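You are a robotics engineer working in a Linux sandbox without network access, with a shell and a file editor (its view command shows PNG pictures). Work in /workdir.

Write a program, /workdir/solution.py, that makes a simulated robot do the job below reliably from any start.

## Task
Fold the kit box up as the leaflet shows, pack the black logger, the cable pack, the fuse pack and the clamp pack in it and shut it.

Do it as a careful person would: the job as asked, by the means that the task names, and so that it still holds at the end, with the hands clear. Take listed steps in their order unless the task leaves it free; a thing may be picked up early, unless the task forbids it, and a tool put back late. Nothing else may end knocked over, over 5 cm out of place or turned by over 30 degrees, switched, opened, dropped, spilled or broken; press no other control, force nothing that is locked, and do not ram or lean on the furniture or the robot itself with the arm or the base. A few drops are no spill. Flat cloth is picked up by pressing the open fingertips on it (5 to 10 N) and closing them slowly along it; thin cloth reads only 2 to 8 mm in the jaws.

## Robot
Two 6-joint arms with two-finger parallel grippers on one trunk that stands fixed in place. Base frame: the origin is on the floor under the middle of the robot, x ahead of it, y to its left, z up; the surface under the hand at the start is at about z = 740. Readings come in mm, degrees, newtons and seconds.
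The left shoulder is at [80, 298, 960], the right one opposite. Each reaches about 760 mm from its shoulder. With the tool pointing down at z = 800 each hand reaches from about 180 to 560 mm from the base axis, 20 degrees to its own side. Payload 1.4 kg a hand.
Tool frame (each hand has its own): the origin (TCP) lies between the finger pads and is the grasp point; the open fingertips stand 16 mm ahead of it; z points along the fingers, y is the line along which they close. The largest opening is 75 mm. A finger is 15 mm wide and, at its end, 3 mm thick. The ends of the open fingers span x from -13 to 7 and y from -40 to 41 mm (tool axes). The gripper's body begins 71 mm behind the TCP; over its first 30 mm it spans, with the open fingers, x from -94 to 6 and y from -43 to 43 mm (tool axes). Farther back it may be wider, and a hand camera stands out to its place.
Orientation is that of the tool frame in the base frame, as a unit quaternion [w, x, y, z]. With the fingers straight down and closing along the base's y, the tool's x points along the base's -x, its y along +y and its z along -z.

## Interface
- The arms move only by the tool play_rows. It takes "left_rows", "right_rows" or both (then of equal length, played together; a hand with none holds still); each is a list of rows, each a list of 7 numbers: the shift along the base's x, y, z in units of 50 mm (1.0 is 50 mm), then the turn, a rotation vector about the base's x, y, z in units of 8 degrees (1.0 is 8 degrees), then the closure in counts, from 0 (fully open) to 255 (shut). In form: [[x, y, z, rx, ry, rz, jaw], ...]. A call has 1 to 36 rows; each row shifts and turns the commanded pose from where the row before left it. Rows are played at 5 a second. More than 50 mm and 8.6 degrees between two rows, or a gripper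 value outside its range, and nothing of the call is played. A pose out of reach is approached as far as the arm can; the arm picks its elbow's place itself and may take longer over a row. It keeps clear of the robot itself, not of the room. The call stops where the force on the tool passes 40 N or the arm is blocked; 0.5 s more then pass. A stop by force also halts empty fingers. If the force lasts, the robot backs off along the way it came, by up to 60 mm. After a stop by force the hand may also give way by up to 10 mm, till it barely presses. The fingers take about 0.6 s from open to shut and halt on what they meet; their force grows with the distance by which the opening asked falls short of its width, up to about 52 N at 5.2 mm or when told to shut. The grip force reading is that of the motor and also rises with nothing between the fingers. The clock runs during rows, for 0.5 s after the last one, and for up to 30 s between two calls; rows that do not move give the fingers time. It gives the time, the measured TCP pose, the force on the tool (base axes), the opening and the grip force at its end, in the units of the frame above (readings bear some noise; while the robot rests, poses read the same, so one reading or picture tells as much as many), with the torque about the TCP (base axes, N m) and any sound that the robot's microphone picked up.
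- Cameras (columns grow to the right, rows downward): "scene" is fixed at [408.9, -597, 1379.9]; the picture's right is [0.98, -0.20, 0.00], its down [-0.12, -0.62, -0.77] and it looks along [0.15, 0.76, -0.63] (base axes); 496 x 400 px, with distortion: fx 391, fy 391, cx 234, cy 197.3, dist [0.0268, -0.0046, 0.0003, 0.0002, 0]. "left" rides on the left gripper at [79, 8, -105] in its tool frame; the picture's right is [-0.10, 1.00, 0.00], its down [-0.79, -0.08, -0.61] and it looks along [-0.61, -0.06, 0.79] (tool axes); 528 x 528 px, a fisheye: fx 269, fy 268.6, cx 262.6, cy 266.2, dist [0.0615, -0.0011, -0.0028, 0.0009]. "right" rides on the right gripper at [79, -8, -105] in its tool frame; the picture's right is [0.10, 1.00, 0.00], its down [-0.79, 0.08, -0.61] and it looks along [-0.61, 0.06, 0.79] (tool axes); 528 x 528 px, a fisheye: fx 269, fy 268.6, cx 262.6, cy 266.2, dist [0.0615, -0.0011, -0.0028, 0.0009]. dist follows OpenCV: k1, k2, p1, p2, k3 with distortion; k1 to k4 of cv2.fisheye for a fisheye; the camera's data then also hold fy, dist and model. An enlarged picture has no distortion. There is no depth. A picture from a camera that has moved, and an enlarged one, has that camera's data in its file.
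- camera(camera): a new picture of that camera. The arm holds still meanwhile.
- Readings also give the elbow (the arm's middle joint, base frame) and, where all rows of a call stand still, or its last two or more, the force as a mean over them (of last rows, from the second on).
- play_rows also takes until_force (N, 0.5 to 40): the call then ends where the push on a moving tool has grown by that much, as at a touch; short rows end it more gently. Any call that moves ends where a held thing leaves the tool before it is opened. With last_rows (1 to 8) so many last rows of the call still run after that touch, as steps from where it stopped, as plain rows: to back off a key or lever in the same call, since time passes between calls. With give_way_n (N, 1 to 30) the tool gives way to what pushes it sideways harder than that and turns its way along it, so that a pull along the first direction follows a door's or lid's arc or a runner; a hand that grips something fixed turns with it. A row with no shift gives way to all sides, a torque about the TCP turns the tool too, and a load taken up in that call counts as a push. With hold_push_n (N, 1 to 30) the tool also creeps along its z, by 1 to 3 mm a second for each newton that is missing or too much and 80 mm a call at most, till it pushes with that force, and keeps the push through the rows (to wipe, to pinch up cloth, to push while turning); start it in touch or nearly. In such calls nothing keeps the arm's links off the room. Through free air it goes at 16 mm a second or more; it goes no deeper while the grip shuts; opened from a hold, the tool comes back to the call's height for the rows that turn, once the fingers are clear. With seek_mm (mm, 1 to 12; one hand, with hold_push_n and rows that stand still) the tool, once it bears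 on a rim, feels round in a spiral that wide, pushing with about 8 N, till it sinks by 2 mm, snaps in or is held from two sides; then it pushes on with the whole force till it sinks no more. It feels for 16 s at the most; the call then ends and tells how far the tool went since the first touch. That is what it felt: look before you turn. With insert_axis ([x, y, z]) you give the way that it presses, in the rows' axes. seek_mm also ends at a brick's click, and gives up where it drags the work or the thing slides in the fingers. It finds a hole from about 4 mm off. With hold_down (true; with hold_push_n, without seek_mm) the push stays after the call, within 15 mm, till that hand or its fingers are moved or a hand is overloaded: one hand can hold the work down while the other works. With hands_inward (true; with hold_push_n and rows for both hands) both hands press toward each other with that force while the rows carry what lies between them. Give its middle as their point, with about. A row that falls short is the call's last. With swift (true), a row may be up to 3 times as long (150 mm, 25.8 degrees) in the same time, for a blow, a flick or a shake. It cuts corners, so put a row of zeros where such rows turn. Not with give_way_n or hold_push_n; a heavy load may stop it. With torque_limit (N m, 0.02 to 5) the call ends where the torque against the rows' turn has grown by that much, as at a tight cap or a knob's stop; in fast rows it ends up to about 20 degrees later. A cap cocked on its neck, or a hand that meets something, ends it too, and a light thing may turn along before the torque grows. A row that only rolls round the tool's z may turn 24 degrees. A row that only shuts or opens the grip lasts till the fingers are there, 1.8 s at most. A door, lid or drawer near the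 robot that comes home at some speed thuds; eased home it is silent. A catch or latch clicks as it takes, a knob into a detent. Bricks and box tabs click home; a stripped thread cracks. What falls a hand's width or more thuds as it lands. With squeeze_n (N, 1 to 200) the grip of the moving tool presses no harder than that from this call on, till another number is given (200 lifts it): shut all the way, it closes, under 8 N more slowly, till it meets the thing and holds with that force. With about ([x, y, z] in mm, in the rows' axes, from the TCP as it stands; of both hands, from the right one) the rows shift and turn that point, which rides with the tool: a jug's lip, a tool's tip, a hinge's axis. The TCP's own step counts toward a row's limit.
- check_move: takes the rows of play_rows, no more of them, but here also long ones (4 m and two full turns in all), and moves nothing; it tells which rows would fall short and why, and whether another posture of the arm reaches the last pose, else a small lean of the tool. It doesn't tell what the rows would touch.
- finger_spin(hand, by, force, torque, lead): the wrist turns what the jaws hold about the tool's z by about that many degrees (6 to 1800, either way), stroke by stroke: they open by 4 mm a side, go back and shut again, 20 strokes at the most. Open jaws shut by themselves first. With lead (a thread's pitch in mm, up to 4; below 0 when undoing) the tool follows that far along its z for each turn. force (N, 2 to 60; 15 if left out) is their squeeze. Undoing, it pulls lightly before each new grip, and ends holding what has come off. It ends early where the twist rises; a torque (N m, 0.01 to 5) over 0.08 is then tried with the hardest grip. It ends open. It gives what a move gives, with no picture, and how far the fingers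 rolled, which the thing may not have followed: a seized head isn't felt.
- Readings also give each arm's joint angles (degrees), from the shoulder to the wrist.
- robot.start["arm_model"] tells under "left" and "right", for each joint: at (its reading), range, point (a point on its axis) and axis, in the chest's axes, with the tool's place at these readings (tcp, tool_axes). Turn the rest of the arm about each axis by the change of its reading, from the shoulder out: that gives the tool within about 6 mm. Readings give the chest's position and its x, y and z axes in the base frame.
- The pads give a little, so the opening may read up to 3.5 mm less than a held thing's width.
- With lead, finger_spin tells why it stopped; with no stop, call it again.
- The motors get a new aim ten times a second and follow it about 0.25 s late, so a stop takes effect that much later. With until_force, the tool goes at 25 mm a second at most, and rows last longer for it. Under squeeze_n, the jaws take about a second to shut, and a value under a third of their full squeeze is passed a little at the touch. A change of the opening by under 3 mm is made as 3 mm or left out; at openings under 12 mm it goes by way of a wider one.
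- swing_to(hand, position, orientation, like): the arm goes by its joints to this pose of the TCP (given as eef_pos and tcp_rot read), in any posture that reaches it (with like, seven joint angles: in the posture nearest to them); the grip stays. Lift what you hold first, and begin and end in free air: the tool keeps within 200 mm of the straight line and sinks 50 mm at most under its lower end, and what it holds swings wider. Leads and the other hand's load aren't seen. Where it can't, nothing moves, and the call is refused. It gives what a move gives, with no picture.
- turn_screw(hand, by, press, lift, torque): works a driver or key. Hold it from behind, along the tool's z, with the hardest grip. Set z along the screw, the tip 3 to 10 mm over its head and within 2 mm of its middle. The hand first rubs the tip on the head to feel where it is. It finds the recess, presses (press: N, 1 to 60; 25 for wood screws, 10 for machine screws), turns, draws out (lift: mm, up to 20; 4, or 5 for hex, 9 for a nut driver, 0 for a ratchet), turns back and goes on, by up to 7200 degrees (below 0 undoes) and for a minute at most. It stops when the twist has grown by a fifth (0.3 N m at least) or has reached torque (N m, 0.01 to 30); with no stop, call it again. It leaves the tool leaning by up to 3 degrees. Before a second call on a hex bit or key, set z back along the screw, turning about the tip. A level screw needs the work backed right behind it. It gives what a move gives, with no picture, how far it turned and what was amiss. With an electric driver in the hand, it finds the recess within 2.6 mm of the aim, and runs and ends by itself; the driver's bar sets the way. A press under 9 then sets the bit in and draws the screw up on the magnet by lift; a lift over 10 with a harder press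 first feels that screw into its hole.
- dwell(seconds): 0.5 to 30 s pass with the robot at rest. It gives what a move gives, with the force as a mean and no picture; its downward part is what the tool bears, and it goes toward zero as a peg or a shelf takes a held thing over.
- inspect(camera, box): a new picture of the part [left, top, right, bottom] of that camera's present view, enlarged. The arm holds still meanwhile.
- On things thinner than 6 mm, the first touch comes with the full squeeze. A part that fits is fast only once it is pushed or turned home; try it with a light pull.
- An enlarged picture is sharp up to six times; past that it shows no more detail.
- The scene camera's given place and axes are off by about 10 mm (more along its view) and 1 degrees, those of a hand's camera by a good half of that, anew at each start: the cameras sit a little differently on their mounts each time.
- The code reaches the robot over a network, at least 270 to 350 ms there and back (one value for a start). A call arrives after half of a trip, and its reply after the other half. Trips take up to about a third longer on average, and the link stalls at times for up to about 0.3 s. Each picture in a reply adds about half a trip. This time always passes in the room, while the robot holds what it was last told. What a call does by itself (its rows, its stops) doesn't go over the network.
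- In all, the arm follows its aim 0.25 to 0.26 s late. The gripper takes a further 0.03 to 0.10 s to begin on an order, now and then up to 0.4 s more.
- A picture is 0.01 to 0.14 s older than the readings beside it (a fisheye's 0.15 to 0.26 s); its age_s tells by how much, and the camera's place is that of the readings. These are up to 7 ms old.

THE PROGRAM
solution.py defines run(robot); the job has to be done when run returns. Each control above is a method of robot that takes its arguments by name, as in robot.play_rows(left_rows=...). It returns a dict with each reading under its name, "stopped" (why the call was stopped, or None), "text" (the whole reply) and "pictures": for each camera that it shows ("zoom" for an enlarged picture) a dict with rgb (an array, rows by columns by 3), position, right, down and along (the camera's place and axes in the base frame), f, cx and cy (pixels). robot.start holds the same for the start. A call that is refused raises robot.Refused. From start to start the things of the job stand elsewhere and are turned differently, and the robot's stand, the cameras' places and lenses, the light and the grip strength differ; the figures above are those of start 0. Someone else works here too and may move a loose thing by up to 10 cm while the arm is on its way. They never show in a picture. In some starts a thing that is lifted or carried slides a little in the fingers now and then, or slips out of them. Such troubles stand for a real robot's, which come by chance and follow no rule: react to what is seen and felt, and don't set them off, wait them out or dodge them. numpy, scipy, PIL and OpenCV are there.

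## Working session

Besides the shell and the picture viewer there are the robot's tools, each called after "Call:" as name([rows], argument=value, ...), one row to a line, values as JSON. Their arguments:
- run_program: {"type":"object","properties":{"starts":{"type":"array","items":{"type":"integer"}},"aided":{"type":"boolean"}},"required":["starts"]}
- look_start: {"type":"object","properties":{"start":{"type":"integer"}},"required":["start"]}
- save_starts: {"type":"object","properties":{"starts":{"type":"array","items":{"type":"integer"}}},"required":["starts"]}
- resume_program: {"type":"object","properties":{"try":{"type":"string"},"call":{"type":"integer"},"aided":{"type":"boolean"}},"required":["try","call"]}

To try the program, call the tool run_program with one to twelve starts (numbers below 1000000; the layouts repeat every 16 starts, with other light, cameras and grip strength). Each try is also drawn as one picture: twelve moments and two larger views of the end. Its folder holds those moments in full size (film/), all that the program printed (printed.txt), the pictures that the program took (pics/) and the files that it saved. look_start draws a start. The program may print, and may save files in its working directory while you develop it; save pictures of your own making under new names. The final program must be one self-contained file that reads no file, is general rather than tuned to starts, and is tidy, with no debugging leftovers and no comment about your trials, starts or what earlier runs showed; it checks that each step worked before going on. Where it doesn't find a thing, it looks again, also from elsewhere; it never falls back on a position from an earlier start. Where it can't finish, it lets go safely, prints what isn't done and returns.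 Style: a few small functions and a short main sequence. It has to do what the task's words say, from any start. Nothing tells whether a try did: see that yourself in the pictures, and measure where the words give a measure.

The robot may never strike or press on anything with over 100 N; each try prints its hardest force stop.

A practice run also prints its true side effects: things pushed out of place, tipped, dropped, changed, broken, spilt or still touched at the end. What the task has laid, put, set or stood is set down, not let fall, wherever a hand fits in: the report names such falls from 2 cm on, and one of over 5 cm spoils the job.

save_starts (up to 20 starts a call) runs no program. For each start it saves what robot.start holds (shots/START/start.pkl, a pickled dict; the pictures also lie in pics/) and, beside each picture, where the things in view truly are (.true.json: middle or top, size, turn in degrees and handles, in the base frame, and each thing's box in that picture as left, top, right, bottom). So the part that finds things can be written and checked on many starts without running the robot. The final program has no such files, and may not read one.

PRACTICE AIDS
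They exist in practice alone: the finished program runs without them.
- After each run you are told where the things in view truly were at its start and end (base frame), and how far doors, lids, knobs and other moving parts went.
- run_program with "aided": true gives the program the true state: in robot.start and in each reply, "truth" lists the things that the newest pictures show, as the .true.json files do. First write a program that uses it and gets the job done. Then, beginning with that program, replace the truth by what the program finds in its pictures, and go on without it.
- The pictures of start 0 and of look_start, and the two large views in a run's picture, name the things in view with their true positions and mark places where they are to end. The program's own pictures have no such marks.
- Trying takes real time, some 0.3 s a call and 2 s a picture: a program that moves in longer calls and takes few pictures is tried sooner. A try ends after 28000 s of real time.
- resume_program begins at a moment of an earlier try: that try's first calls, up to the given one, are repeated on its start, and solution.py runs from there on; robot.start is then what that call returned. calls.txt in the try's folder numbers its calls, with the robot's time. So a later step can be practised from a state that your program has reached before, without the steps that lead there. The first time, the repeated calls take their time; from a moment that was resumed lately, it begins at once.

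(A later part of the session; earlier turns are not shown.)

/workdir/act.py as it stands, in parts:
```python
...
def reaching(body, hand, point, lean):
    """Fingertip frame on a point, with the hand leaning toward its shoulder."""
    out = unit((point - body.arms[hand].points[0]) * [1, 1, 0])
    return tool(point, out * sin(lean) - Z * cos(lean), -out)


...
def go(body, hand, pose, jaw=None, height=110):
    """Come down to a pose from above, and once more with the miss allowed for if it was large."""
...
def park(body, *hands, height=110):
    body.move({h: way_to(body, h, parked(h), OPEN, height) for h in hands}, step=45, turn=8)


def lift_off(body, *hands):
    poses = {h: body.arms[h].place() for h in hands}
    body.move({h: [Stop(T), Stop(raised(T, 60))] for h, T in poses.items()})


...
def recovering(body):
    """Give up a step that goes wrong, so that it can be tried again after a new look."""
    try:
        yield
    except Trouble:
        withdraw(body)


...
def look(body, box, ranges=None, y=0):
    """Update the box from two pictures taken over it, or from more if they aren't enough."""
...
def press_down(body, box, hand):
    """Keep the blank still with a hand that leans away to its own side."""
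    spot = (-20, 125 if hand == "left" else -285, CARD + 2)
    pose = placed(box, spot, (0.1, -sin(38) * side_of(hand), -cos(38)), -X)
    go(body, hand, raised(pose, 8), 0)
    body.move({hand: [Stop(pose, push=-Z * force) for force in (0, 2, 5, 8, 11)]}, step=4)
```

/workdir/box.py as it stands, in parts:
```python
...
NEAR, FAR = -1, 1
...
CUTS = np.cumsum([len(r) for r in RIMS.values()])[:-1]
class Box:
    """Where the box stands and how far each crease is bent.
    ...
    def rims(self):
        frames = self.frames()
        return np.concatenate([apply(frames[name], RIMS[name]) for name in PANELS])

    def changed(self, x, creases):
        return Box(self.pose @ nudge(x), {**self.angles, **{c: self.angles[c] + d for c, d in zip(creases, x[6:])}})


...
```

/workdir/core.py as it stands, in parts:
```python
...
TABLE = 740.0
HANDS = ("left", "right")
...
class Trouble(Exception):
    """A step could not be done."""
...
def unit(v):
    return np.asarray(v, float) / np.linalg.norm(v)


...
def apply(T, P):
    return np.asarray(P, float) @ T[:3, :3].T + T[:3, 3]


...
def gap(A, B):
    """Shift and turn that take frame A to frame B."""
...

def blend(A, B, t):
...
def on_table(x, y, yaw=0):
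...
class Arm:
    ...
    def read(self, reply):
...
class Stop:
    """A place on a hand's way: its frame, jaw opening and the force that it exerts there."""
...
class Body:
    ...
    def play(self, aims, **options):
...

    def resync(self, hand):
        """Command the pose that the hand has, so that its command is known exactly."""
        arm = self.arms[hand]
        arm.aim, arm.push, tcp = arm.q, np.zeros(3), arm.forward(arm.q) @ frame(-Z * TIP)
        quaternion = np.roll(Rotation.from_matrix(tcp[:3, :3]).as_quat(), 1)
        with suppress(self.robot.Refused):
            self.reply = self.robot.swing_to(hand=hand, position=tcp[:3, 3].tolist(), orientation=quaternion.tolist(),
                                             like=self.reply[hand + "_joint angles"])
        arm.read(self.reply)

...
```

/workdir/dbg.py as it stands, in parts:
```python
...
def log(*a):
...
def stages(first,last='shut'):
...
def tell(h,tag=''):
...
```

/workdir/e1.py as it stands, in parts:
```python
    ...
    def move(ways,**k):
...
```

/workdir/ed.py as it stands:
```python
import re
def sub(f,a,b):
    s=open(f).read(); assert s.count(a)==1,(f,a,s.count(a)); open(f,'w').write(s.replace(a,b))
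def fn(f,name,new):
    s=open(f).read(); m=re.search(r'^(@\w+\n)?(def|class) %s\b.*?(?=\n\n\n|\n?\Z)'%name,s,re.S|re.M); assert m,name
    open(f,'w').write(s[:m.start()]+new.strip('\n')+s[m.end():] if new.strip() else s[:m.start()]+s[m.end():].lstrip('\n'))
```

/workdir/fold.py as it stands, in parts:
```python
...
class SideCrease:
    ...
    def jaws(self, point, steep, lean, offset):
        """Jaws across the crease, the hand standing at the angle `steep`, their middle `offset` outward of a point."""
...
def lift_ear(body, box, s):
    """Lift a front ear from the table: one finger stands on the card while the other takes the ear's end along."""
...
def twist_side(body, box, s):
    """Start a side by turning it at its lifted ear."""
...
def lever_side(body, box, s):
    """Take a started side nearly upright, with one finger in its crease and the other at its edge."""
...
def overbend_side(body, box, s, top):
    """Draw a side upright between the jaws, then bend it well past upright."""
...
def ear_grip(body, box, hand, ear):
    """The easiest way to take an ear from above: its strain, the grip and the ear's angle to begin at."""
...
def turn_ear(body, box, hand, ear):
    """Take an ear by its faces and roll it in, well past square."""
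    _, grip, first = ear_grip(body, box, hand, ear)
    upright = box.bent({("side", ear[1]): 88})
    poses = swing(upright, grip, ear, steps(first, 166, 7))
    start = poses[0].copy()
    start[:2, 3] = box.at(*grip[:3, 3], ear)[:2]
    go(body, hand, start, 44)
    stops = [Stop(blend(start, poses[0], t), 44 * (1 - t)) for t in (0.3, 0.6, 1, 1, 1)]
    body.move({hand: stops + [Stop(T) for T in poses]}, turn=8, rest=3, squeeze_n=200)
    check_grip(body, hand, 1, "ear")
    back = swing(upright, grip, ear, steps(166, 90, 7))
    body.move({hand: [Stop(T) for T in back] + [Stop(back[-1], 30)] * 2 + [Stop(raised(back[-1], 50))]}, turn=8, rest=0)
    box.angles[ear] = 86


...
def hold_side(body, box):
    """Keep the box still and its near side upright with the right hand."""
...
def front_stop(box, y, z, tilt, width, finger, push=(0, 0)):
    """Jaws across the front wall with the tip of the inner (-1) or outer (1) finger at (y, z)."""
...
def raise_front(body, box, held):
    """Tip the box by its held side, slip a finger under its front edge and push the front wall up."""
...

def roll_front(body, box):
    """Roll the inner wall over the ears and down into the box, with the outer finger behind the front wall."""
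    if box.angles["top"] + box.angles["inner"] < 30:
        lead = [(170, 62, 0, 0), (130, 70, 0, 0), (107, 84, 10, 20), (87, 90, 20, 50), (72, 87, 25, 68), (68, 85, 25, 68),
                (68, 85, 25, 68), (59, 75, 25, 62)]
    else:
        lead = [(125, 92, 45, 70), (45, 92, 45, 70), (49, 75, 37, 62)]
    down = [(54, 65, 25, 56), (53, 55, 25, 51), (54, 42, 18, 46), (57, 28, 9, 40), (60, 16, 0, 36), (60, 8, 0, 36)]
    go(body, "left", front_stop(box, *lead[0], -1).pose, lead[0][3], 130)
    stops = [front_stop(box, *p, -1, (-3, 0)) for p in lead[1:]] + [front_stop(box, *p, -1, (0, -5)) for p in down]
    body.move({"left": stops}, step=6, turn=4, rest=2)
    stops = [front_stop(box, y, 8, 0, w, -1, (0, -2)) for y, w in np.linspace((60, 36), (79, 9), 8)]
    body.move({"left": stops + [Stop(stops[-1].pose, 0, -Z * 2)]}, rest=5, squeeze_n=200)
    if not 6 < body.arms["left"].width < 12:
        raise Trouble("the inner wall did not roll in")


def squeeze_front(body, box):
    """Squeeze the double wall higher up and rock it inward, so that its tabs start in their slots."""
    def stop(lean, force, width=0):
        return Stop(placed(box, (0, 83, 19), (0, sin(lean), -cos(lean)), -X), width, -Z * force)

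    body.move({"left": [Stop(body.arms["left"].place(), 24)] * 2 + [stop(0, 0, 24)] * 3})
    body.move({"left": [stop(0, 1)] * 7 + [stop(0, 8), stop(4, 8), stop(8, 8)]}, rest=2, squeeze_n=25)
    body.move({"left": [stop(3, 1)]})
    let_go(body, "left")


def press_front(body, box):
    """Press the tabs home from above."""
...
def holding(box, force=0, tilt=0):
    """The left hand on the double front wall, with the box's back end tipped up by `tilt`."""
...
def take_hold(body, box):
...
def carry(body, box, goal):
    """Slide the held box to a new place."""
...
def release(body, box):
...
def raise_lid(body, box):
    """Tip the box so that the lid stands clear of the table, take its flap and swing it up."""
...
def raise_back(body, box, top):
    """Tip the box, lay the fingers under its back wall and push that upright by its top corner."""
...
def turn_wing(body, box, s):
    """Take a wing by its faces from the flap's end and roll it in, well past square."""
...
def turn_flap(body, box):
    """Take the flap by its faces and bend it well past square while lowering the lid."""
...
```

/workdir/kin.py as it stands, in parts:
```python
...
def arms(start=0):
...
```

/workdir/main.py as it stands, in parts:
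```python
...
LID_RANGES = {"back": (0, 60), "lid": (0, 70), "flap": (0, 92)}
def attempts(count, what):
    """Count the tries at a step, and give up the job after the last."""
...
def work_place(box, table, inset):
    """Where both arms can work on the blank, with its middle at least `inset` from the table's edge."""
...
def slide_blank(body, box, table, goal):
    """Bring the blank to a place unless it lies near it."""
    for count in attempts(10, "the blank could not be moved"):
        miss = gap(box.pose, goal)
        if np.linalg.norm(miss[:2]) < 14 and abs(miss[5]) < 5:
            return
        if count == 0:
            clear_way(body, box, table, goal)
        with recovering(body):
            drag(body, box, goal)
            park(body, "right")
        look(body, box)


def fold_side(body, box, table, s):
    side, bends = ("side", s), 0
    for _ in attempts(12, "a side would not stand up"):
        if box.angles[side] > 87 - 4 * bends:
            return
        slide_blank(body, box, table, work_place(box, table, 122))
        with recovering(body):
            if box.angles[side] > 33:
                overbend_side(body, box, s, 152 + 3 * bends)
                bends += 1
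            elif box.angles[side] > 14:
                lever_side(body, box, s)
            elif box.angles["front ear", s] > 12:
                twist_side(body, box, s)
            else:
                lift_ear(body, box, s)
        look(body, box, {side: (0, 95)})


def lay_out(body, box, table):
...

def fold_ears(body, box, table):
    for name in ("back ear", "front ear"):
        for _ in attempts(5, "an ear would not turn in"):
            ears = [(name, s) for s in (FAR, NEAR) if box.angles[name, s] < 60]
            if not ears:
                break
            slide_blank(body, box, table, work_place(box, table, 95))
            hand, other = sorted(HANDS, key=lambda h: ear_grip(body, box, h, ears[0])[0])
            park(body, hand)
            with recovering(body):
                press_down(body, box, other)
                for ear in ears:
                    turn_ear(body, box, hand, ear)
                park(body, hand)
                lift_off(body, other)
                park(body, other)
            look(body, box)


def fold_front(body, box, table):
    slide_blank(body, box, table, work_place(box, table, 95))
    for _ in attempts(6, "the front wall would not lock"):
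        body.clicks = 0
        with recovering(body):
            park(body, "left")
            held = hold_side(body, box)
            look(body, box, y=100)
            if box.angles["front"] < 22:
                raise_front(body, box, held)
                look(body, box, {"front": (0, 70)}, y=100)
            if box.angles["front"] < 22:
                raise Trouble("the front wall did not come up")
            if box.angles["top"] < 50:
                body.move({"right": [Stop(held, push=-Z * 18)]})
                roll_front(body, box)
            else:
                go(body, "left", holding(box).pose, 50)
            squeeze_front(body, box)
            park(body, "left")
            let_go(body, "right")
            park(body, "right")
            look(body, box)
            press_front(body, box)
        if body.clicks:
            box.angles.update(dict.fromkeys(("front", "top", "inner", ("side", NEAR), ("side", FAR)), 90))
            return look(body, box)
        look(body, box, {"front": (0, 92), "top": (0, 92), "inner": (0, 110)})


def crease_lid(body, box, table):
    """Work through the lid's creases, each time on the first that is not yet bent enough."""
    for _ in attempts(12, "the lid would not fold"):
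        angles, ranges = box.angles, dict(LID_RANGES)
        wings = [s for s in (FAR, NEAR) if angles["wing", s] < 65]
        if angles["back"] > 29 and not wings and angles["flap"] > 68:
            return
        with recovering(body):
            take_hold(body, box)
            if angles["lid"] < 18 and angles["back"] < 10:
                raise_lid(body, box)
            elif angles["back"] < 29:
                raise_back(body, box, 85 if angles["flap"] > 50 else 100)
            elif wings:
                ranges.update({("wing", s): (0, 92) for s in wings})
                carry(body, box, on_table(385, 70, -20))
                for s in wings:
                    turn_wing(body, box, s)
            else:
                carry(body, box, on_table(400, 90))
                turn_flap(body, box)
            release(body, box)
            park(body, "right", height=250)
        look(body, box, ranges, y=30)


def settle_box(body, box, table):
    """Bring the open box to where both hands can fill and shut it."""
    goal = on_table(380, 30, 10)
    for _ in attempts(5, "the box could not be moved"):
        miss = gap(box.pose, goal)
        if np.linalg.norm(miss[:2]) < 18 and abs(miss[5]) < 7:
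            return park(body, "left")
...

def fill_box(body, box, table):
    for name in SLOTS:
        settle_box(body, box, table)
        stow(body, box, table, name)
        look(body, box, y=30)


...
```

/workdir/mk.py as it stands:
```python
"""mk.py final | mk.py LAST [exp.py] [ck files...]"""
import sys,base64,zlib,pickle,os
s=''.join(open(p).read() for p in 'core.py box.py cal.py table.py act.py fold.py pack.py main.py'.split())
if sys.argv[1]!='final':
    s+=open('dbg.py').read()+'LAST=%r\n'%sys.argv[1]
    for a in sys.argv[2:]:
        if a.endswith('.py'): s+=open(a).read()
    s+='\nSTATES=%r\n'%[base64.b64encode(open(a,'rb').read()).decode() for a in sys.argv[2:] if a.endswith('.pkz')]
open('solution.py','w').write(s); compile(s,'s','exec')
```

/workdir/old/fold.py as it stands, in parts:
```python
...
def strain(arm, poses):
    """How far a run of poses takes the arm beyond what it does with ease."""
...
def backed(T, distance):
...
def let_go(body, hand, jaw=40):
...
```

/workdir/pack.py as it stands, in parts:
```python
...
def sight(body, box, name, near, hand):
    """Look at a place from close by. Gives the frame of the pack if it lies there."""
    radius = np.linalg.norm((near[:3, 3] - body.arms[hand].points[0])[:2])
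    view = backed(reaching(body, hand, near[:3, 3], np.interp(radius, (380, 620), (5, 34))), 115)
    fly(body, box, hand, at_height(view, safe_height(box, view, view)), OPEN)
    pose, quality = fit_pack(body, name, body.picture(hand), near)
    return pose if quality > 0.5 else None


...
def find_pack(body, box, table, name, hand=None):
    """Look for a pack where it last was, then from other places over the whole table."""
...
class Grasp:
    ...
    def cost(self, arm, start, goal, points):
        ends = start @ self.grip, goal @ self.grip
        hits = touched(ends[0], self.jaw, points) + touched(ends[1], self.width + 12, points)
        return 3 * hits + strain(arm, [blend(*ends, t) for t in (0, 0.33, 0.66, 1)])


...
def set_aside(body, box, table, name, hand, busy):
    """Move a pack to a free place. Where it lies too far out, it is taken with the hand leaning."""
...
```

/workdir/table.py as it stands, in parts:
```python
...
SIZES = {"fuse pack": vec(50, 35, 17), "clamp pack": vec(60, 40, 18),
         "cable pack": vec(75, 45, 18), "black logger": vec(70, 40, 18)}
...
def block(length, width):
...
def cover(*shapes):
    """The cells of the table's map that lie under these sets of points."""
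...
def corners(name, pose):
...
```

Call:
resume_program(try="087_start0", call=340, aided=true)

```text
start 0: the program ran to its end; ended at 931 s after 16 calls; force stops 0; side effects: none; picture: runs/090_start0/film.png
truly, at the start (base frame, mm): kit box middle [523.0, 170.0, 741.0], turned -173.0 degrees; black logger middle [376.0, -225.0, 749.0], turned -36.0 degrees; kit box inside top [524.0, 168.0, 743.0], turned -173.0 degrees; cable pack middle [596.0, -217.0, 749.0], turned 20.0 degrees; fuse pack middle [368.0, 373.0, 748.0], turned 26.0 degrees; clamp pack middle [637.0, 454.0, 749.0], turned 5.0 degrees; kit box right lid wing middle [444.0, -61.0, 741.0], turned to 0.0 degrees (shut 90.0, open 0.0); kit box right back ear middle [421.0, 47.0, 741.0], turned to 0.0 degrees (shut 90.0, open 0.0); kit box right front ear middle [395.0, 268.0, 741.0], turned to -0.0 degrees (shut 90.0, open 0.0); kit box lid middle [549.0, -46.0, 741.0], turned to 0.0 degrees (shut 90.0, open 0.0); kit box right side middle [408.0, 157.0, 741.0], turned to 0.0 degrees (shut 90.0, open 0.0); kit box lid flap middle [560.0, -147.0, 741.0], turned to 0.0 degrees (shut 90.0, open 0.0); kit box back wall middle [536.0, 60.0, 741.0], turned to -0.0 degrees (shut 90.0, open 0.0); kit box wall top middle [507.0, 308.0, 741.0], turned to -0.0 degrees (shut 90.0, open 0.0); kit box front wall middle [511.0, 281.0, 741.0], turned to -0.0 degrees (shut 90.0, open 0.0); kit box inner wall middle [504.0, 336.0, 741.0], turned to -0.0 degrees (shut 90.0, open 0.0)
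truly, at the end (base frame, mm): kit box middle [405.0, 153.0, 741.0], turned 176.0 degrees; black logger middle [373.0, -225.0, 749.0], turned 0.0 degrees; kit box inside top [405.0, 152.0, 743.0], turned 176.0 degrees; cable pack middle [596.0, -217.0, 749.0], turned 20.0 degrees; fuse pack middle [353.0, 436.0, 748.0], turned 1.0 degrees; clamp pack middle [637.0, 454.0, 749.0], turned 5.0 degrees; kit box right front ear middle [343.0, 244.0, 772.0], turned to 86.2 degrees (shut 90.0, open 0.0); kit box inner wall middle [413.0, 247.0, 796.0], turned to 52.6 degrees (shut 90.0, open 0.0); kit box wall top middle [415.0, 270.0, 783.0], turned to 52.7 degrees (shut 90.0, open 0.0); kit box right side middle [308.0, 161.0, 765.0], turned to 76.3 degrees (shut 90.0, open 0.0); kit box front wall middle [413.0, 255.0, 761.0], turned to 51.0 degrees (shut 90.0, open 0.0); kit box lid flap middle [381.0, -164.0, 742.0], turned to 1.1 degrees (shut 90.0, open 0.0); kit box left front ear middle [476.0, 232.0, 769.0], turned to 88.0 degrees (shut 90.0, open 0.0); kit box right back ear middle [329.0, 75.0, 772.0], turned to 88.4 degrees (shut 90.0, open 0.0); kit box left side middle [499.0, 146.0, 766.0], turned to 84.8 degrees (shut 90.0, open 0.0); kit box right lid wing middle [283.0, -58.0, 742.0], turned to 0.7 degrees (shut 90.0, open 0.0)
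truly, parts that move: kit box right lid wing turns from 90 (shut) to 0 (open) degrees: 0 at the start, 0 to 0.8 on the way, 0.7 at the end; kit box right back ear turns from 90 (shut) to 0 (open) degrees: 0 at the start, 0 to 88.9 on the way, 88.4 at the end; kit box right front ear turns from 90 (shut) to 0 (open) degrees: -0 at the start, -0 to 89.9 on the way, 86.2 at the end; kit box lid turns from 90 (shut) to 0 (open) degrees: 0 at the start, 0 to 0 on the way, 0 at the end; kit box right side turns from 90 (shut) to 0 (open) degrees: 0 at the start, 0 to 90.3 on the way, 76.3 at the end; kit box lid flap turns from 90 (shut) to 0 (open) degrees: 0 at the start, 0 to 1.1 on the way, 1.1 at the end; kit box back wall turns from 90 (shut) to 0 (open) degrees: -0 at the start, -0 to 0.2 on the way, -0 at the end; kit box wall top turns from 90 (shut) to 0 (open) degrees: -0 at the start, -0 to 97.5 on the way, 52.7 at the end
STOPPED front stopped in row 4 (left hand): the held thing left the tool; the commanded pose is now the measured one
```

```bash
cd /workdir && cut -c1-260 $(ls -d runs/* | tail -1)/log.txt
```

```text
resumed 340 front
 r(-97 -25 8) w2.2 F(1 -2 21)
 l(-1 170 64) w0.0 F(-0 -0 1) front=/39 s-=/90 fe-=/89 s+=/84~ fe+
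 l(-3 70 7) w36.3 F(-0 -0 4) front=/90 top=/98 inner=/48 s-=/90 f
   TEXT 346 ['stopped in row 4 (left hand): the held thing left the tool; the commanded pose is now the measured one']
341 roll_front  TROUBLE stopped in row 4 (left hand): the held thing left the tool; the commanded pose is now the measured one w23/2
STOPPED stopped in row 4 (left hand): the held thing left the tool; the commanded pose is now the measured one
 l(-3 78 7) w22.9 F(1 -0 -1) front=/89 top=/88 inner=/75 s-=/90 f
 l(-3 78 7) w22.9 F(-0 -0 -1) front=/89 top=/88 inner=/75 s-=/90 f
 l(1 76 73) w52.5 F(0 0 -2) front=/51 top=/53 inner=/53 s-=/76 f
 l(-116 92 212) w75.1 F(2 -1 1) front=/51 top=/53 inner=/53 s-=/76 f
348 withdraw  
```

```bash
cd /workdir && grep -l "left the tool" runs/*/log.txt runs/*/printed.txt runs/*/calls.txt 2>/dev/null | tr '\n' ' '; grep -h "TEXT" runs/08[0-9]*/log.txt runs/07*/printed.txt runs/08*/printed.txt | sed -E 's/[0-9]+/N/g' | cut -c1-130 | sort | uniq -c | sort -rn | head -12
```

```text
runs/090_start0/log.txt runs/031_start13/printed.txt runs/040_start13/printed.txt runs/041_start13/printed.txt runs/090_start0/printed.txt      10    TEXT N ["right hand out of reach, approached as far as the arm can: row N (row N: the arm would meet the robot's body; short by
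      3 TEXT N ['right hand out of reach, approached as far as the arm can: row N (row N: the arm would meet the other arm; short by N.N m
      3 TEXT N ['left hand out of reach, approached as far as the arm can: row N (row N: the arm would meet the other arm; short by N.N mm
      2 TEXT N ['the right forearm leant on something, up to N N'] []
      2 TEXT N ['right hand out of reach, approached as far as the arm can: row N (row N: joint N at its end (N is at the shoulder); short
      1 OFF [-N.N  N.   N.N] OFF [ N.N -N.N  N.N] TEXT N ['heard: click, click'] []
      1    TEXT N ['stopped in row N (left hand): the force on the tool passed its limit at N N (the readings are from after the stop); th
```

```bash
cd /workdir && python3 - <<'E'
from ed import *
sub('fold.py','''    body.move({"left": stops}, step=6, turn=4, rest=2)
    stops = [front_stop(box, y, 8, 0, w, -1, (0, -2)) for y, w in np.linspace((60, 36), (79, 9), 8)]
    body.move({"left": stops + [Stop(stops[-1].pose, 0, -Z * 2)]}, rest=5, squeeze_n=200)
''','''    body.move({"left": stops + [front_stop(box, 66, 8, 0, 36, -1, (0, -2))]}, step=6, turn=4)
    body.grip("left", 24, 16, 0)
''')
sub('core.py','''    def resync(self, hand):''','''    def grip(self, hand, *jaws, squeeze=200):
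        """Work the jaws with the arm at rest."""
        self.play({hand: [(self.arms[hand].aim, jaw) for jaw in jaws + jaws[-1:] * 2]}, squeeze_n=squeeze)

    def resync(self, hand):''')
E
python3 mk.py front e1.py runs/087_start0/ck_0340.pkz
```

```text
(no output)
```

Call:
resume_program(try="087_start0", call=340, aided=true)

```text
start 0: the program ran to its end; ended at 1019 s after 194 calls; force stops 0; side effects: none; picture: runs/091_start0/film.png
truly, at the start (base frame, mm): kit box middle [523.0, 170.0, 741.0], turned -173.0 degrees; black logger middle [376.0, -225.0, 749.0], turned -36.0 degrees; kit box inside top [524.0, 168.0, 743.0], turned -173.0 degrees; cable pack middle [596.0, -217.0, 749.0], turned 20.0 degrees; fuse pack middle [368.0, 373.0, 748.0], turned 26.0 degrees; clamp pack middle [637.0, 454.0, 749.0], turned 5.0 degrees; kit box right lid wing middle [444.0, -61.0, 741.0], turned to 0.0 degrees (shut 90.0, open 0.0); kit box right back ear middle [421.0, 47.0, 741.0], turned to 0.0 degrees (shut 90.0, open 0.0); kit box right front ear middle [395.0, 268.0, 741.0], turned to -0.0 degrees (shut 90.0, open 0.0); kit box lid middle [549.0, -46.0, 741.0], turned to 0.0 degrees (shut 90.0, open 0.0); kit box right side middle [408.0, 157.0, 741.0], turned to 0.0 degrees (shut 90.0, open 0.0); kit box lid flap middle [560.0, -147.0, 741.0], turned to 0.0 degrees (shut 90.0, open 0.0); kit box back wall middle [536.0, 60.0, 741.0], turned to -0.0 degrees (shut 90.0, open 0.0); kit box wall top middle [507.0, 308.0, 741.0], turned to -0.0 degrees (shut 90.0, open 0.0); kit box front wall middle [511.0, 281.0, 741.0], turned to -0.0 degrees (shut 90.0, open 0.0); kit box inner wall middle [504.0, 336.0, 741.0], turned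 to -0.0 degrees (shut 90.0, open 0.0)
truly, at the end (base frame, mm): kit box middle [405.0, 168.0, 742.0], turned 176.0 degrees; black logger middle [373.0, -225.0, 749.0], turned 0.0 degrees; kit box inside top [405.0, 166.0, 743.0], turned 176.0 degrees; cable pack middle [596.0, -217.0, 749.0], turned 20.0 degrees; fuse pack middle [353.0, 436.0, 748.0], turned 1.0 degrees; clamp pack middle [637.0, 454.0, 749.0], turned 5.0 degrees; kit box right front ear middle [349.0, 255.0, 766.0], turned to 89.6 degrees (shut 90.0, open 0.0); kit box wall top middle [411.0, 251.0, 791.0], turned to 88.3 degrees (shut 90.0, open 0.0); kit box right side middle [314.0, 174.0, 766.0], turned to 89.1 degrees (shut 90.0, open 0.0); kit box inner wall middle [411.0, 247.0, 767.0], turned to 90.9 degrees (shut 90.0, open 0.0); kit box front wall middle [412.0, 254.0, 766.0], turned to 89.4 degrees (shut 90.0, open 0.0); kit box lid flap middle [382.0, -150.0, 742.0], turned to 1.1 degrees (shut 90.0, open 0.0); kit box right back ear middle [335.0, 89.0, 766.0], turned to 88.8 degrees (shut 90.0, open 0.0); kit box left side middle [497.0, 161.0, 766.0], turned to 89.1 degrees (shut 90.0, open 0.0); kit box right lid wing middle [283.0, -44.0, 742.0], turned to 0.7 degrees (shut 90.0, open 0.0); kit box back wall middle [397.0, 57.0, 742.0], turned to -0.0 degrees (shut 90.0, open 0.0)
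truly, parts that move: kit box right lid wing turns from 90 (shut) to 0 (open) degrees: 0 at the start, 0 to 0.8 on the way, 0.7 at the end; kit box right back ear turns from 90 (shut) to 0 (open) degrees: 0 at the start, 0 to 88.9 on the way, 88.8 at the end; kit box right front ear turns from 90 (shut) to 0 (open) degrees: -0 at the start, -0 to 90 on the way, 89.6 at the end; kit box lid turns from 90 (shut) to 0 (open) degrees: 0 at the start, -0.1 to 0 on the way, -0.1 at the end; kit box right side turns from 90 (shut) to 0 (open) degrees: 0 at the start, 0 to 90 on the way, 89.1 at the end; kit box lid flap turns from 90 (shut) to 0 (open) degrees: 0 at the start, 0 to 1.1 on the way, 1.1 at the end; kit box back wall turns from 90 (shut) to 0 (open) degrees: -0 at the start, -0 to 0.2 on the way, -0 at the end; kit box wall top turns from 90 (shut) to 0 (open) degrees: -0 at the start, -0 to 97.5 on the way, 88.3 at the end
DONE front 369
```

```bash
cd /workdir && cut -c1-260 $(ls -d runs/* | tail -1)/log.txt
```

```text
resumed 340 front
 r(-97 -25 8) w2.2 F(1 -2 21)
 l(-1 170 64) w0.0 F(-0 -0 1) front=/39 s-=/90 fe-=/89 s+=/84~ fe+
 l(-3 73 8) w36.3 F(2 -2 3) front=/90 top=/98 inner=/48 s-=/90 f
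341 roll_front  /(405 167 -4) front=/90 top=/71 inner=/109 s-=/90 fe-=/90 s+=/88 fe+=/90
 l(-4 82 18) w23.7 F(-1 1 -2) front=/90 top=/70 inner=/109 s-=/90 
 l(-3 84 17) w10.4 F(-1 5 6) front=/90 top=/77 inner=/104 s-=/90 
 l(-1 85 19) w9.2 F(5 -0 -0) front=/90 top=/75 inner=/105 s-=/90 
 l(6 77 87) w40.3 F(0 1 -2) front=/90 top=/76 inner=/103 s-=/90 
348 squeeze_front  /(405 167 -4) front=/90 top=/76 inner=/103 s-=/90 fe-=/90 s+=/88 fe+=/90
360 look  (394 170 -4)/(405 168 -4) front=88/90 top=78/76 inner=98/103 s-=92/90 fe-=86/90 s+=87/89 fe+=83/90 a 0.984
   TEXT 366 ['heard: click, click']
364 press_front  
2 /(405 168 -4) front=/89 top=/88 inner=/91 s-=/89 fe-=/90 s+=/89 fe+=/90
every row is in reach
230 0 .0  .0  .0  .0  x59 | .0  .0  .0  .0  x50 | .0  .0  .0  .0  x43 |
230 60 .0  .0  .0  .0  x47 | .0  .0  .0  .0  x37 | .0  .0  .0  .0  x28 |
260 0 .0  .0  .0  .0  x53 | .0  .0  .0  .0  x44 | .0  .0  .0  .0  x37 |
260 -60 .0  .0  .0  .0  x62 | .0  .0  .0  .0  x55 | x0  x0  .0  .0  x50 |
230 120 .0  .0  .0  .0  x32 | .0  .0  .0  .0  x20 | .0  .0  .0  .0  x10 |
230 200 .0  .1  .1  .0  x7  | .0  .0  .0  .0  .3  | .0  .0  .0  .0  .6  |
230 300 .5  .6  B7  .6  .5  | .4  .0  B0  .0  .4  | .0  .0  .0  .0  .0  |
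260 300 .0  .0  .0  .0  .0  | .0  .0  .0  .0  .0  | .0  .0  .0  .0  .0  |
220 380 B2  B3  B5  B5  B4  | B6  .0  .0  .0  B0  | B8  .0  .0  .0  B0  |
250 400 .0  .0  .0  .0  .0  | .0  .0  .0  .0  .0  | .2  .0  .0  .0  .0  |
every row is in reach
290 300 .0  .0  .0  .0  .0  | .0  .0  .0  .0  .0  | .0  .0  .0  .0  .0  |
```

```bash
cd /workdir && python3 - <<'E'
from ed import *
fn('main.py','fold_side','''
def fold_side(body, box, table, s):
    side, bends = ("side", s), 0
    for _ in attempts(12, "a side would not stand up"):
        if bends >= 2 and box.angles[side] > 74:
            return
        slide_blank(body, box, table, work_place(box, table, 122))
        with recovering(body):
            if box.angles[side] > 33:
                overbend_side(body, box, s, 152 + 3 * min(bends, 1))
                bends += 1
            elif box.angles[side] > 14:
                lever_side(body, box, s)
            elif box.angles["front ear", s] > 12:
                twist_side(body, box, s)
            else:
                lift_ear(body, box, s)
        look(body, box, {side: (0, 95), ("front ear", s): (-12, 40), ("back ear", s): (-12, 12)})
''')
fn('main.py','fold_ears','''
def fold_ears(body, box, table):
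    """Turn the ears in, a pair at a time, and again if the blank gave way meanwhile."""
    for name in ("back ear", "front ear"):
        for _ in attempts(6, "an ear would not turn in"):
            ears = [(name, s) for s in (FAR, NEAR) if box.angles[name, s] < 77]
            if not ears:
                break
            slide_blank(body, box, table, work_place(box, table, 95))
            hand, other = sorted(HANDS, key=lambda h: ear_grip(body, box, h, ears[0])[0])
            park(body, hand)
            with recovering(body):
                press_down(body, box, other)
                for ear in ears:
                    turn_ear(body, box, hand, ear)
                park(body, hand)
                lift_off(body, other)
                park(body, other)
            before = box.pose
            look(body, box)
            if abs(gap(before, box.pose)[5]) > 6:
                box.angles.update({ear: min(box.angles[ear], 72) for ear in ears})
''')
fn('main.py','fold_front','''
def close_front(body, box):
    """Raise the front wall and roll the inner wall in, while the right hand holds the box."""
    park(body, "left")
    held = hold_side(body, box)
    look(body, box, y=60)
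    if box.angles["front"] < 22:
        raise_front(body, box, held)
        look(body, box, {"front": (0, 70)}, y=60)
    if box.angles["front"] < 22:
        raise Trouble("the front wall did not come up")
    body.move({"right": [Stop(held, push=-Z * 18)]})
    roll_front(body, box)
    squeeze_front(body, box)
    park(body, "left")
    let_go(body, "right")
    park(body, "right")


def fold_front(body, box, table):
    """Work on the front wall till its tabs are heard to click home."""
    body.clicks = 0
    for _ in attempts(7, "the front wall would not lock"):
        if box.angles["front"] < 10:
            slide_blank(body, box, table, work_place(box, table, 95))
        with recovering(body):
            if box.angles["front"] < 78:
                close_front(body, box)
            else:
                go(body, "left", holding(box).pose, 40)
                squeeze_front(body, box)
            look(body, box, y=30)
            press_front(body, box)
        if body.clicks:
            box.angles.update(dict.fromkeys(("front", "top", "inner", ("side", NEAR), ("side", FAR)), 90))
            return look(body, box)
        look(body, box, {"front": (0, 92), "top": (0, 92), "inner": (0, 110)}, y=60)
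''')
sub('fold.py','''        raise Trouble("the inner wall did not roll in")
''','''        box.angles.update(front=51, top=53, inner=53)
        raise Trouble("the inner wall did not roll in")
    box.angles.update({"front": 90, "top": 75, "inner": 105, ("side", FAR): 89})
''')
s=open('fold.py').read(); print(s[s.index('def roll_front'):s.index('def squeeze_front')][-500:])
sub('pack.py','''    radius = np.linalg.norm((near[:3, 3] - body.arms[hand].points[0])[:2])
    view = backed(reaching(body, hand, near[:3, 3], np.interp(radius, (380, 620), (5, 34))), 115)
''','''    out = (near[:3, 3] - body.arms[hand].points[0]) * [1, 1, 0]
    radius = np.linalg.norm(out)
    spot = near[:3, 3] + unit(out) * max(0, 290 - radius)
    view = backed(reaching(body, hand, spot, np.interp(radius, (380, 620), (5, 34))), 115)
''')
sub('pack.py','''        return 3 * hits + strain(arm, [blend(*ends, t) for t in (0, 0.33, 0.66, 1)])''',
'''        cramped = max(0, 150 - np.linalg.norm(((ends[0] @ arm.mount)[:3, 3] - arm.points[0])[:2]))
        return 3 * hits + cramped // 2 + strain(arm, [blend(*ends, t) for t in (0, 0.33, 0.66, 1)])''')
fn('pack.py','clear_way','''
def clear_way(body, box, table, goal, doubt=0):
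    """Move the packs aside that lie where the blank is to slide, or where the hands work on it."""
    parts = [Box(blend(box.pose, goal, t)).rims() for t in np.linspace(0, 1, 12)]
    busy = cover(*[panel for rims in parts for panel in np.split(rims, CUTS)],
                 apply(goal, [(-25, 0, 0), (-25, 220, 0), (45, 220, 0), (45, 0, 0)]))

    def in_way(name, margin):
        return (busy & cv2.dilate(cover(corners(name, table.packs[name])), block(2 * margin, 2 * margin))).any()

    for name in SIZES:
        if in_way(name, doubt):
            for _ in range(4):
                hand = find_pack(body, box, table, name)
                if not in_way(name, 8):
                    break
                with recovering(body):
                    set_aside(body, box, table, name, hand, cv2.dilate(busy, block(30, 30)))
                park(body, hand)
            park(body, hand)
''')
sub('main.py','''    clear_way(body, box, table, goal)
    look(body, box)''','''    clear_way(body, box, table, goal, 40)
    look(body, box)''')
E
ls runs/091_start0/ck*; cat > e2.py <<'E'
def experiment(body,box,table):
    log(tell('left'))
    press_front(body,box); log(body.clicks)
    box.angles.update(dict.fromkeys(("front", "top", "inner", ("side", NEAR), ("side", FAR)), 90))
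    look(body,box)
    stages('lid')
E
python3 mk.py shut e2.py runs/091_start0/ck_0363.pkz
```

```text
, lead[0][3], 130)
    stops = [front_stop(box, *p, -1, (-3, 0)) for p in lead[1:]] + [front_stop(box, *p, -1, (0, -5)) for p in down]
    body.move({"left": stops + [front_stop(box, 66, 8, 0, 36, -1, (0, -2))]}, step=6, turn=4)
    body.grip("left", 24, 16, 0)
    if not 6 < body.arms["left"].width < 12:
        box.angles.update(front=51, top=53, inner=53)
        raise Trouble("the inner wall did not roll in")
    box.angles.update({"front": 90, "top": 75, "inner": 105, ("side", FAR): 89})



runs/091_start0/ck_0364.pkzTraceback (most recent call last):
  File "/workdir/mk.py", line 8, in <module>
    s+='\nSTATES=%r\n'%[base64.b64encode(open(a,'rb').read()).decode() for a in sys.argv[2:] if a.endswith('.pkz')]
                                         ~~~~^^^^^^^^
FileNotFoundError: [Errno 2] No such file or directory: 'runs/091_start0/ck_0363.pkz'
```

```bash
cd /workdir && python3 mk.py shut e2.py runs/091_start0/ck_0364.pkz; sed -n '363,366p' runs/091_start0/calls.txt | cut -c1-100
```

```text
363 942.8 s play_rows
364 943.1 s camera
365 949.3 s play_rows
366 952.2 s play_rows
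```

Call:
resume_program(try="091_start0", call=364, aided=true)

```text
start 0: the program ran to its end; ended at 1434 s after 202 calls; force stops 1, the hardest at 40 N; side effects: none; picture: runs/092_start0/film.png
truly, at the start (base frame, mm): kit box middle [523.0, 170.0, 741.0], turned -173.0 degrees; black logger middle [376.0, -225.0, 749.0], turned -36.0 degrees; kit box inside top [524.0, 168.0, 743.0], turned -173.0 degrees; cable pack middle [596.0, -217.0, 749.0], turned 20.0 degrees; fuse pack middle [368.0, 373.0, 748.0], turned 26.0 degrees; clamp pack middle [637.0, 454.0, 749.0], turned 5.0 degrees; kit box right lid wing middle [444.0, -61.0, 741.0], turned to 0.0 degrees (shut 90.0, open 0.0); kit box right back ear middle [421.0, 47.0, 741.0], turned to 0.0 degrees (shut 90.0, open 0.0); kit box right front ear middle [395.0, 268.0, 741.0], turned to -0.0 degrees (shut 90.0, open 0.0); kit box lid middle [549.0, -46.0, 741.0], turned to 0.0 degrees (shut 90.0, open 0.0); kit box right side middle [408.0, 157.0, 741.0], turned to 0.0 degrees (shut 90.0, open 0.0); kit box lid flap middle [560.0, -147.0, 741.0], turned to 0.0 degrees (shut 90.0, open 0.0); kit box back wall middle [536.0, 60.0, 741.0], turned to -0.0 degrees (shut 90.0, open 0.0); kit box wall top middle [507.0, 308.0, 741.0], turned to -0.0 degrees (shut 90.0, open 0.0); kit box front wall middle [511.0, 281.0, 741.0], turned to -0.0 degrees (shut 90.0, open 0.0); kit box inner wall middle [504.0, 336.0, 741.0], turned to -0.0 degrees (shut 90.0, open 0.0)
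truly, at the end (base frame, mm): kit box middle [356.0, 166.0, 742.0], turned 173.0 degrees; black logger middle [373.0, -225.0, 749.0], turned 0.0 degrees; kit box inside top [355.0, 164.0, 743.0], turned 173.0 degrees; cable pack middle [596.0, -217.0, 749.0], turned 20.0 degrees; fuse pack middle [353.0, 436.0, 748.0], turned 1.0 degrees; clamp pack middle [637.0, 454.0, 749.0], turned 5.0 degrees; kit box wall top middle [366.0, 249.0, 791.0], turned to 79.7 degrees (shut 90.0, open 0.0); kit box right front ear middle [304.0, 256.0, 767.0], turned to 89.6 degrees (shut 90.0, open 0.0); kit box inner wall middle [366.0, 245.0, 768.0], turned to 99.3 degrees (shut 90.0, open 0.0); kit box front wall middle [367.0, 252.0, 766.0], turned to 89.5 degrees (shut 90.0, open 0.0); kit box lid flap middle [325.0, -71.0, 893.0], turned to 1.2 degrees (shut 90.0, open 0.0); kit box right side middle [264.0, 177.0, 766.0], turned to 88.8 degrees (shut 90.0, open 0.0); kit box left front ear middle [429.0, 240.0, 767.0], turned to 89.6 degrees (shut 90.0, open 0.0); kit box right back ear middle [281.0, 90.0, 767.0], turned to 87.9 degrees (shut 90.0, open 0.0); kit box left side middle [447.0, 154.0, 766.0], turned to 88.8 degrees (shut 90.0, open 0.0); kit box left back ear middle [409.0, 66.0, 767.0], turned to 71.3 degrees (shut 90.0, open 0.0)
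truly, parts that move: kit box right lid wing turns from 90 (shut) to 0 (open) degrees: 0 at the start, 0 to 0.8 on the way, 0.6 at the end; kit box right back ear turns from 90 (shut) to 0 (open) degrees: 0 at the start, 0 to 88.9 on the way, 87.9 at the end; kit box right front ear turns from 90 (shut) to 0 (open) degrees: -0 at the start, -0 to 90 on the way, 89.6 at the end; kit box lid turns from 90 (shut) to 0 (open) degrees: 0 at the start, -0.8 to 113 on the way, 55.8 at the end; kit box right side turns from 90 (shut) to 0 (open) degrees: 0 at the start, 0 to 90 on the way, 88.8 at the end; kit box lid flap turns from 90 (shut) to 0 (open) degrees: 0 at the start, 0 to 4.8 on the way, 1.2 at the end; kit box back wall turns from 90 (shut) to 0 (open) degrees: -0 at the start, -1.4 to 12.8 on the way, -0.1 at the end; kit box wall top turns from 90 (shut) to 0 (open) degrees: -0 at the start, -0 to 97.5 on the way, 79.7 at the end
STOPPED lid the lid would not fold
```

```bash
cd /workdir && cut -c1-220 $(ls -d runs/* | tail -1)/log.txt | head -120
```

```text
resumed 364 front
 l(55 41 142) w74.7 F(-2 0 -0)
   TEXT 366 ['heard: click, click']
364 press_front  
2
367 look  (394 170 -4)/(405 168 -4) front=88/89 top=88/89 inner=90/90 s-=86/89 fe-=83/90 s+=89/89 fe+=82/90 a 0.983
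== lid call 371 t961
w8.9 371 take_hold  
w2.2 374 raise_lid  
381 release  
383 look  (385 92 1)/(395 91 1) top=87/88 lid=41/42~ be-=86/89 be+=71/71 a 0.982
w8.9 387 take_hold  
389 raise_back 100 
397 release  
399 look  (379 104 0)/(389 102 0) top=85/86 back=2/12~ lid=46/50~ be-=85/89 be+=71/72 a 0.983
w8.9 403 take_hold  
405 raise_back 100 
413 release  
415 look  (371 112 -1)/(381 110 -1) top=84/85 back=1/12~ lid=50/54~ flap=-3/1 be-=85/88 be+=71/72 a 0.984
w9.2 419 take_hold  
   TEXT 428 ['stopped in row 10 (right hand): the force on the tool passed its limit at 40 N (the readings are from after the stop); the commanded pose is now the m']
421 raise_back 100 TROUBLE stopped in row 10 (right hand): the force on the tool passed its limit at 40 N (the readings are from after the stop); the commanded pose is now the measured one w9/0
430 withdraw  
434 look  (362 130 -2)/(373 127 -3) top=82/82 lid=54/55~ flap=30/1 be-=85/88 be+=72/72 a 0.981
w8.9 438 take_hold  
440 raise_back 100 
448 release  
450 look  (357 138 -3)/(367 137 -4) top=81/82 back=0/13~ lid=55/57~ be-=85/88 be+=72/72 a 0.984
w8.9 454 take_hold  
456 raise_back 100 
464 release  
466 look  (354 149 -5)/(364 149 -5) top=80/81 lid=58/58~ flap=-4/1 be-=84/88 be+=71/72 a 0.985
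w8.9 470 take_hold  
472 raise_back 100 
480 release  
482 look  (349 161 -6)/(360 160 -6) top=78/81 lid=58/59~ be-=84/88 be+=71/72 a 0.985
w8.9 486 take_hold  
488 raise_back 100 
496 release  
498 look  (345 174 -7)/(356 172 -7) top=77/80 lid=58/59~ be-=83/88 be+=72/72 a 0.985
w8.9 502 take_hold  
   TEXT 505 ["right hand out of reach, approached as far as the arm can: row 12 (row 12: the arm would meet the robot's body; short by 15.0 mm and 1.0 degrees)"]
504 raise_back 100 TROUBLE a pose was out of reach w9/0
   TEXT 508 ["right hand out of reach, approached as far as the arm can: row 6 (row 6: the arm would meet the robot's body; short by 22.0 mm and 1.0 degrees)"]
507 withdraw  
513 look  (345 172 -7)/(356 171 -7) top=75/80 lid=57/59~ be-=83/88 be+=72/72 a 0.983
w8.9 517 take_hold  
   TEXT 520 ["right hand out of reach, approached as far as the arm can: row 12 (row 12: the arm would meet the robot's body; short by 13.0 mm and 1.0 degrees)"]
519 raise_back 100 TROUBLE a pose was out of reach w9/0
   TEXT 523 ["right hand out of reach, approached as far as the arm can: row 6 (row 6: the arm would meet the robot's body; short by 22.0 mm and 1.0 degrees)"]
522 withdraw  
528 look  (345 170 -7)/(356 169 -7) top=74/80 lid=57/59~ be-=83/88 be+=72/71 a 0.981
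w8.9 532 take_hold  
   TEXT 535 ["right hand out of reach, approached as far as the arm can: row 12 (row 12: the arm would meet the robot's body; short by 18.0 mm and 1.0 degrees)"]
534 raise_back 100 TROUBLE a pose was out of reach w9/0
   TEXT 538 ["right hand out of reach, approached as far as the arm can: row 6 (row 6: the arm would meet the robot's body; short by 21.0 mm and 1.0 degrees)"]
537 withdraw  
543 look  (345 169 -7)/(356 167 -7) top=73/80 lid=57/56~ be-=83/88 be+=72/71 a 0.982
w8.9 547 take_hold  
   TEXT 550 ["right hand out of reach, approached as far as the arm can: row 12 (row 12: the arm would meet the robot's body; short by 21.0 mm and 1.0 degrees)"]
549 raise_back 100 TROUBLE a pose was out of reach w9/0
   TEXT 553 ["right hand out of reach, approached as far as the arm can: row 6 (row 6: the arm would meet the robot's body; short by 11.0 mm and 0.0 degrees)"]
552 withdraw  
558 look  (345 167 -7)/(356 166 -7) top=72/80 lid=56/56~ be-=82/88 be+=72/71 a 0.983
STOPPED the lid would not fold
562 withdraw  
```

```bash
cd /workdir && python3 - <<'E'
from ed import *
sub('box.py','''    def changed(self, x, creases):''','''    def headroom(self):
        """The height at which a hand passes over the box."""
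        return max(110, self.rims()[..., 2].max() - TABLE + 45)

    def changed(self, x, creases):''')
sub('fold.py','go(body, hand, start, 44)','go(body, hand, start, 44, box.headroom())')
sub('fold.py','''("side", FAR): 89})



''','''("side", FAR): 89})


''')
fn('main.py','crease_lid','''
def crease_lid(body, box, table):
    """Work through the lid's creases, each time on the first that is not yet bent enough."""
    pushed = False
    for _ in attempts(14, "the lid would not fold"):
        angles, ranges = box.angles, dict(LID_RANGES)
        wings = [s for s in (FAR, NEAR) if angles["wing", s] < 65]
        if angles["back"] > 29 and not wings and angles["flap"] > 68:
            return
        with recovering(body):
            take_hold(body, box)
            if angles["lid"] < 18 and angles["back"] < 10:
                raise_lid(body, box)
            elif angles["back"] < 29:
                carry(body, box, on_table(385, 90))
                if pushed and angles["back"] < 9:
                    for s in (FAR, NEAR):
                        turn_ear(body, box, "right", ("back ear", s))
                pushed = True
                raise_back(body, box, 85 if angles["flap"] > 50 else 100)
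            elif wings:
                ranges.update({("wing", s): (0, 92) for s in wings})
                carry(body, box, on_table(385, 70, -20))
                for s in wings:
                    turn_wing(body, box, s)
            else:
                carry(body, box, on_table(400, 90))
                turn_flap(body, box)
            release(body, box)
            park(body, "right", height=250)
        look(body, box, ranges, y=20)
''')
sub('main.py','''            before = box.pose
            look(body, box)''','''            before = box.pose
            look(body, box, {ear: (0, 95) for ear in ears})''')
sub('main.py','''def fill_box(body, box, table):
''','''def fill_box(body, box, table):
    with recovering(body):
        press_front(body, box)
''')
E
python3 mk.py shut runs/092_start0/ck_0403.pkz
```

```text
Traceback (most recent call last):
  File "<stdin>", line 8, in <module>
  File "/workdir/ed.py", line 3, in sub
    s=open(f).read(); assert s.count(a)==1,(f,a,s.count(a)); open(f,'w').write(s.replace(a,b))
                             ^^^^^^^^^^^^^
AssertionError: ('fold.py', '("side", FAR): 89})\n\n\n\n', 0)
```

Call:
resume_program(try="092_start0", call=403, aided=true)

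```text
start 0: the program ran to its end; ended at 1551 s after 200 calls; force stops 2, the hardest at 40 N; side effects: none; picture: runs/093_start0/film.png
truly, at the start (base frame, mm): kit box middle [523.0, 170.0, 741.0], turned -173.0 degrees; black logger middle [376.0, -225.0, 749.0], turned -36.0 degrees; kit box inside top [524.0, 168.0, 743.0], turned -173.0 degrees; cable pack middle [596.0, -217.0, 749.0], turned 20.0 degrees; fuse pack middle [368.0, 373.0, 748.0], turned 26.0 degrees; clamp pack middle [637.0, 454.0, 749.0], turned 5.0 degrees; kit box right lid wing middle [444.0, -61.0, 741.0], turned to 0.0 degrees (shut 90.0, open 0.0); kit box right back ear middle [421.0, 47.0, 741.0], turned to 0.0 degrees (shut 90.0, open 0.0); kit box right front ear middle [395.0, 268.0, 741.0], turned to -0.0 degrees (shut 90.0, open 0.0); kit box lid middle [549.0, -46.0, 741.0], turned to 0.0 degrees (shut 90.0, open 0.0); kit box right side middle [408.0, 157.0, 741.0], turned to 0.0 degrees (shut 90.0, open 0.0); kit box lid flap middle [560.0, -147.0, 741.0], turned to 0.0 degrees (shut 90.0, open 0.0); kit box back wall middle [536.0, 60.0, 741.0], turned to -0.0 degrees (shut 90.0, open 0.0); kit box wall top middle [507.0, 308.0, 741.0], turned to -0.0 degrees (shut 90.0, open 0.0); kit box front wall middle [511.0, 281.0, 741.0], turned to -0.0 degrees (shut 90.0, open 0.0); kit box inner wall middle [504.0, 336.0, 741.0], turned to -0.0 degrees (shut 90.0, open 0.0)
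truly, at the end (base frame, mm): kit box middle [365.0, 229.0, 741.0], turned 172.0 degrees; black logger middle [373.0, -225.0, 749.0], turned 0.0 degrees; kit box inside top [365.0, 228.0, 743.0], turned 172.0 degrees; cable pack middle [596.0, -217.0, 749.0], turned 20.0 degrees; fuse pack middle [353.0, 436.0, 748.0], turned 1.0 degrees; clamp pack middle [637.0, 454.0, 749.0], turned 5.0 degrees; kit box wall top middle [377.0, 312.0, 791.0], turned to 76.5 degrees (shut 90.0, open 0.0); kit box right side middle [274.0, 243.0, 766.0], turned to 88.7 degrees (shut 90.0, open 0.0); kit box right front ear middle [315.0, 321.0, 767.0], turned to 89.6 degrees (shut 90.0, open 0.0); kit box inner wall middle [377.0, 308.0, 768.0], turned to 102.4 degrees (shut 90.0, open 0.0); kit box front wall middle [378.0, 315.0, 766.0], turned to 89.6 degrees (shut 90.0, open 0.0); kit box right back ear middle [289.0, 155.0, 767.0], turned to 87.6 degrees (shut 90.0, open 0.0); kit box left front ear middle [439.0, 303.0, 767.0], turned to 89.6 degrees (shut 90.0, open 0.0); kit box left side middle [456.0, 216.0, 766.0], turned to 88.7 degrees (shut 90.0, open 0.0); kit box right lid wing middle [234.0, 66.0, 814.0], turned to 0.5 degrees (shut 90.0, open 0.0); kit box lid middle [339.0, 53.0, 811.0], turned to 58.2 degrees (shut 90.0, open 0.0)
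truly, parts that move: kit box right lid wing turns from 90 (shut) to 0 (open) degrees: 0 at the start, 0 to 0.7 on the way, 0.5 at the end; kit box right back ear turns from 90 (shut) to 0 (open) degrees: 0 at the start, 0 to 88.8 on the way, 87.6 at the end; kit box right front ear turns from 90 (shut) to 0 (open) degrees: -0 at the start, -0 to 90 on the way, 89.6 at the end; kit box lid turns from 90 (shut) to 0 (open) degrees: 0 at the start, -0.8 to 113.4 on the way, 58.2 at the end; kit box right side turns from 90 (shut) to 0 (open) degrees: 0 at the start, 0 to 89.7 on the way, 88.7 at the end; kit box lid flap turns from 90 (shut) to 0 (open) degrees: 0 at the start, 0 to 4.8 on the way, 1.1 at the end; kit box back wall turns from 90 (shut) to 0 (open) degrees: -0 at the start, -1.8 to 13.6 on the way, -0 at the end; kit box wall top turns from 90 (shut) to 0 (open) degrees: -0 at the start, -0 to 89.3 on the way, 76.5 at the end
STOPPED lid the lid would not fold
```

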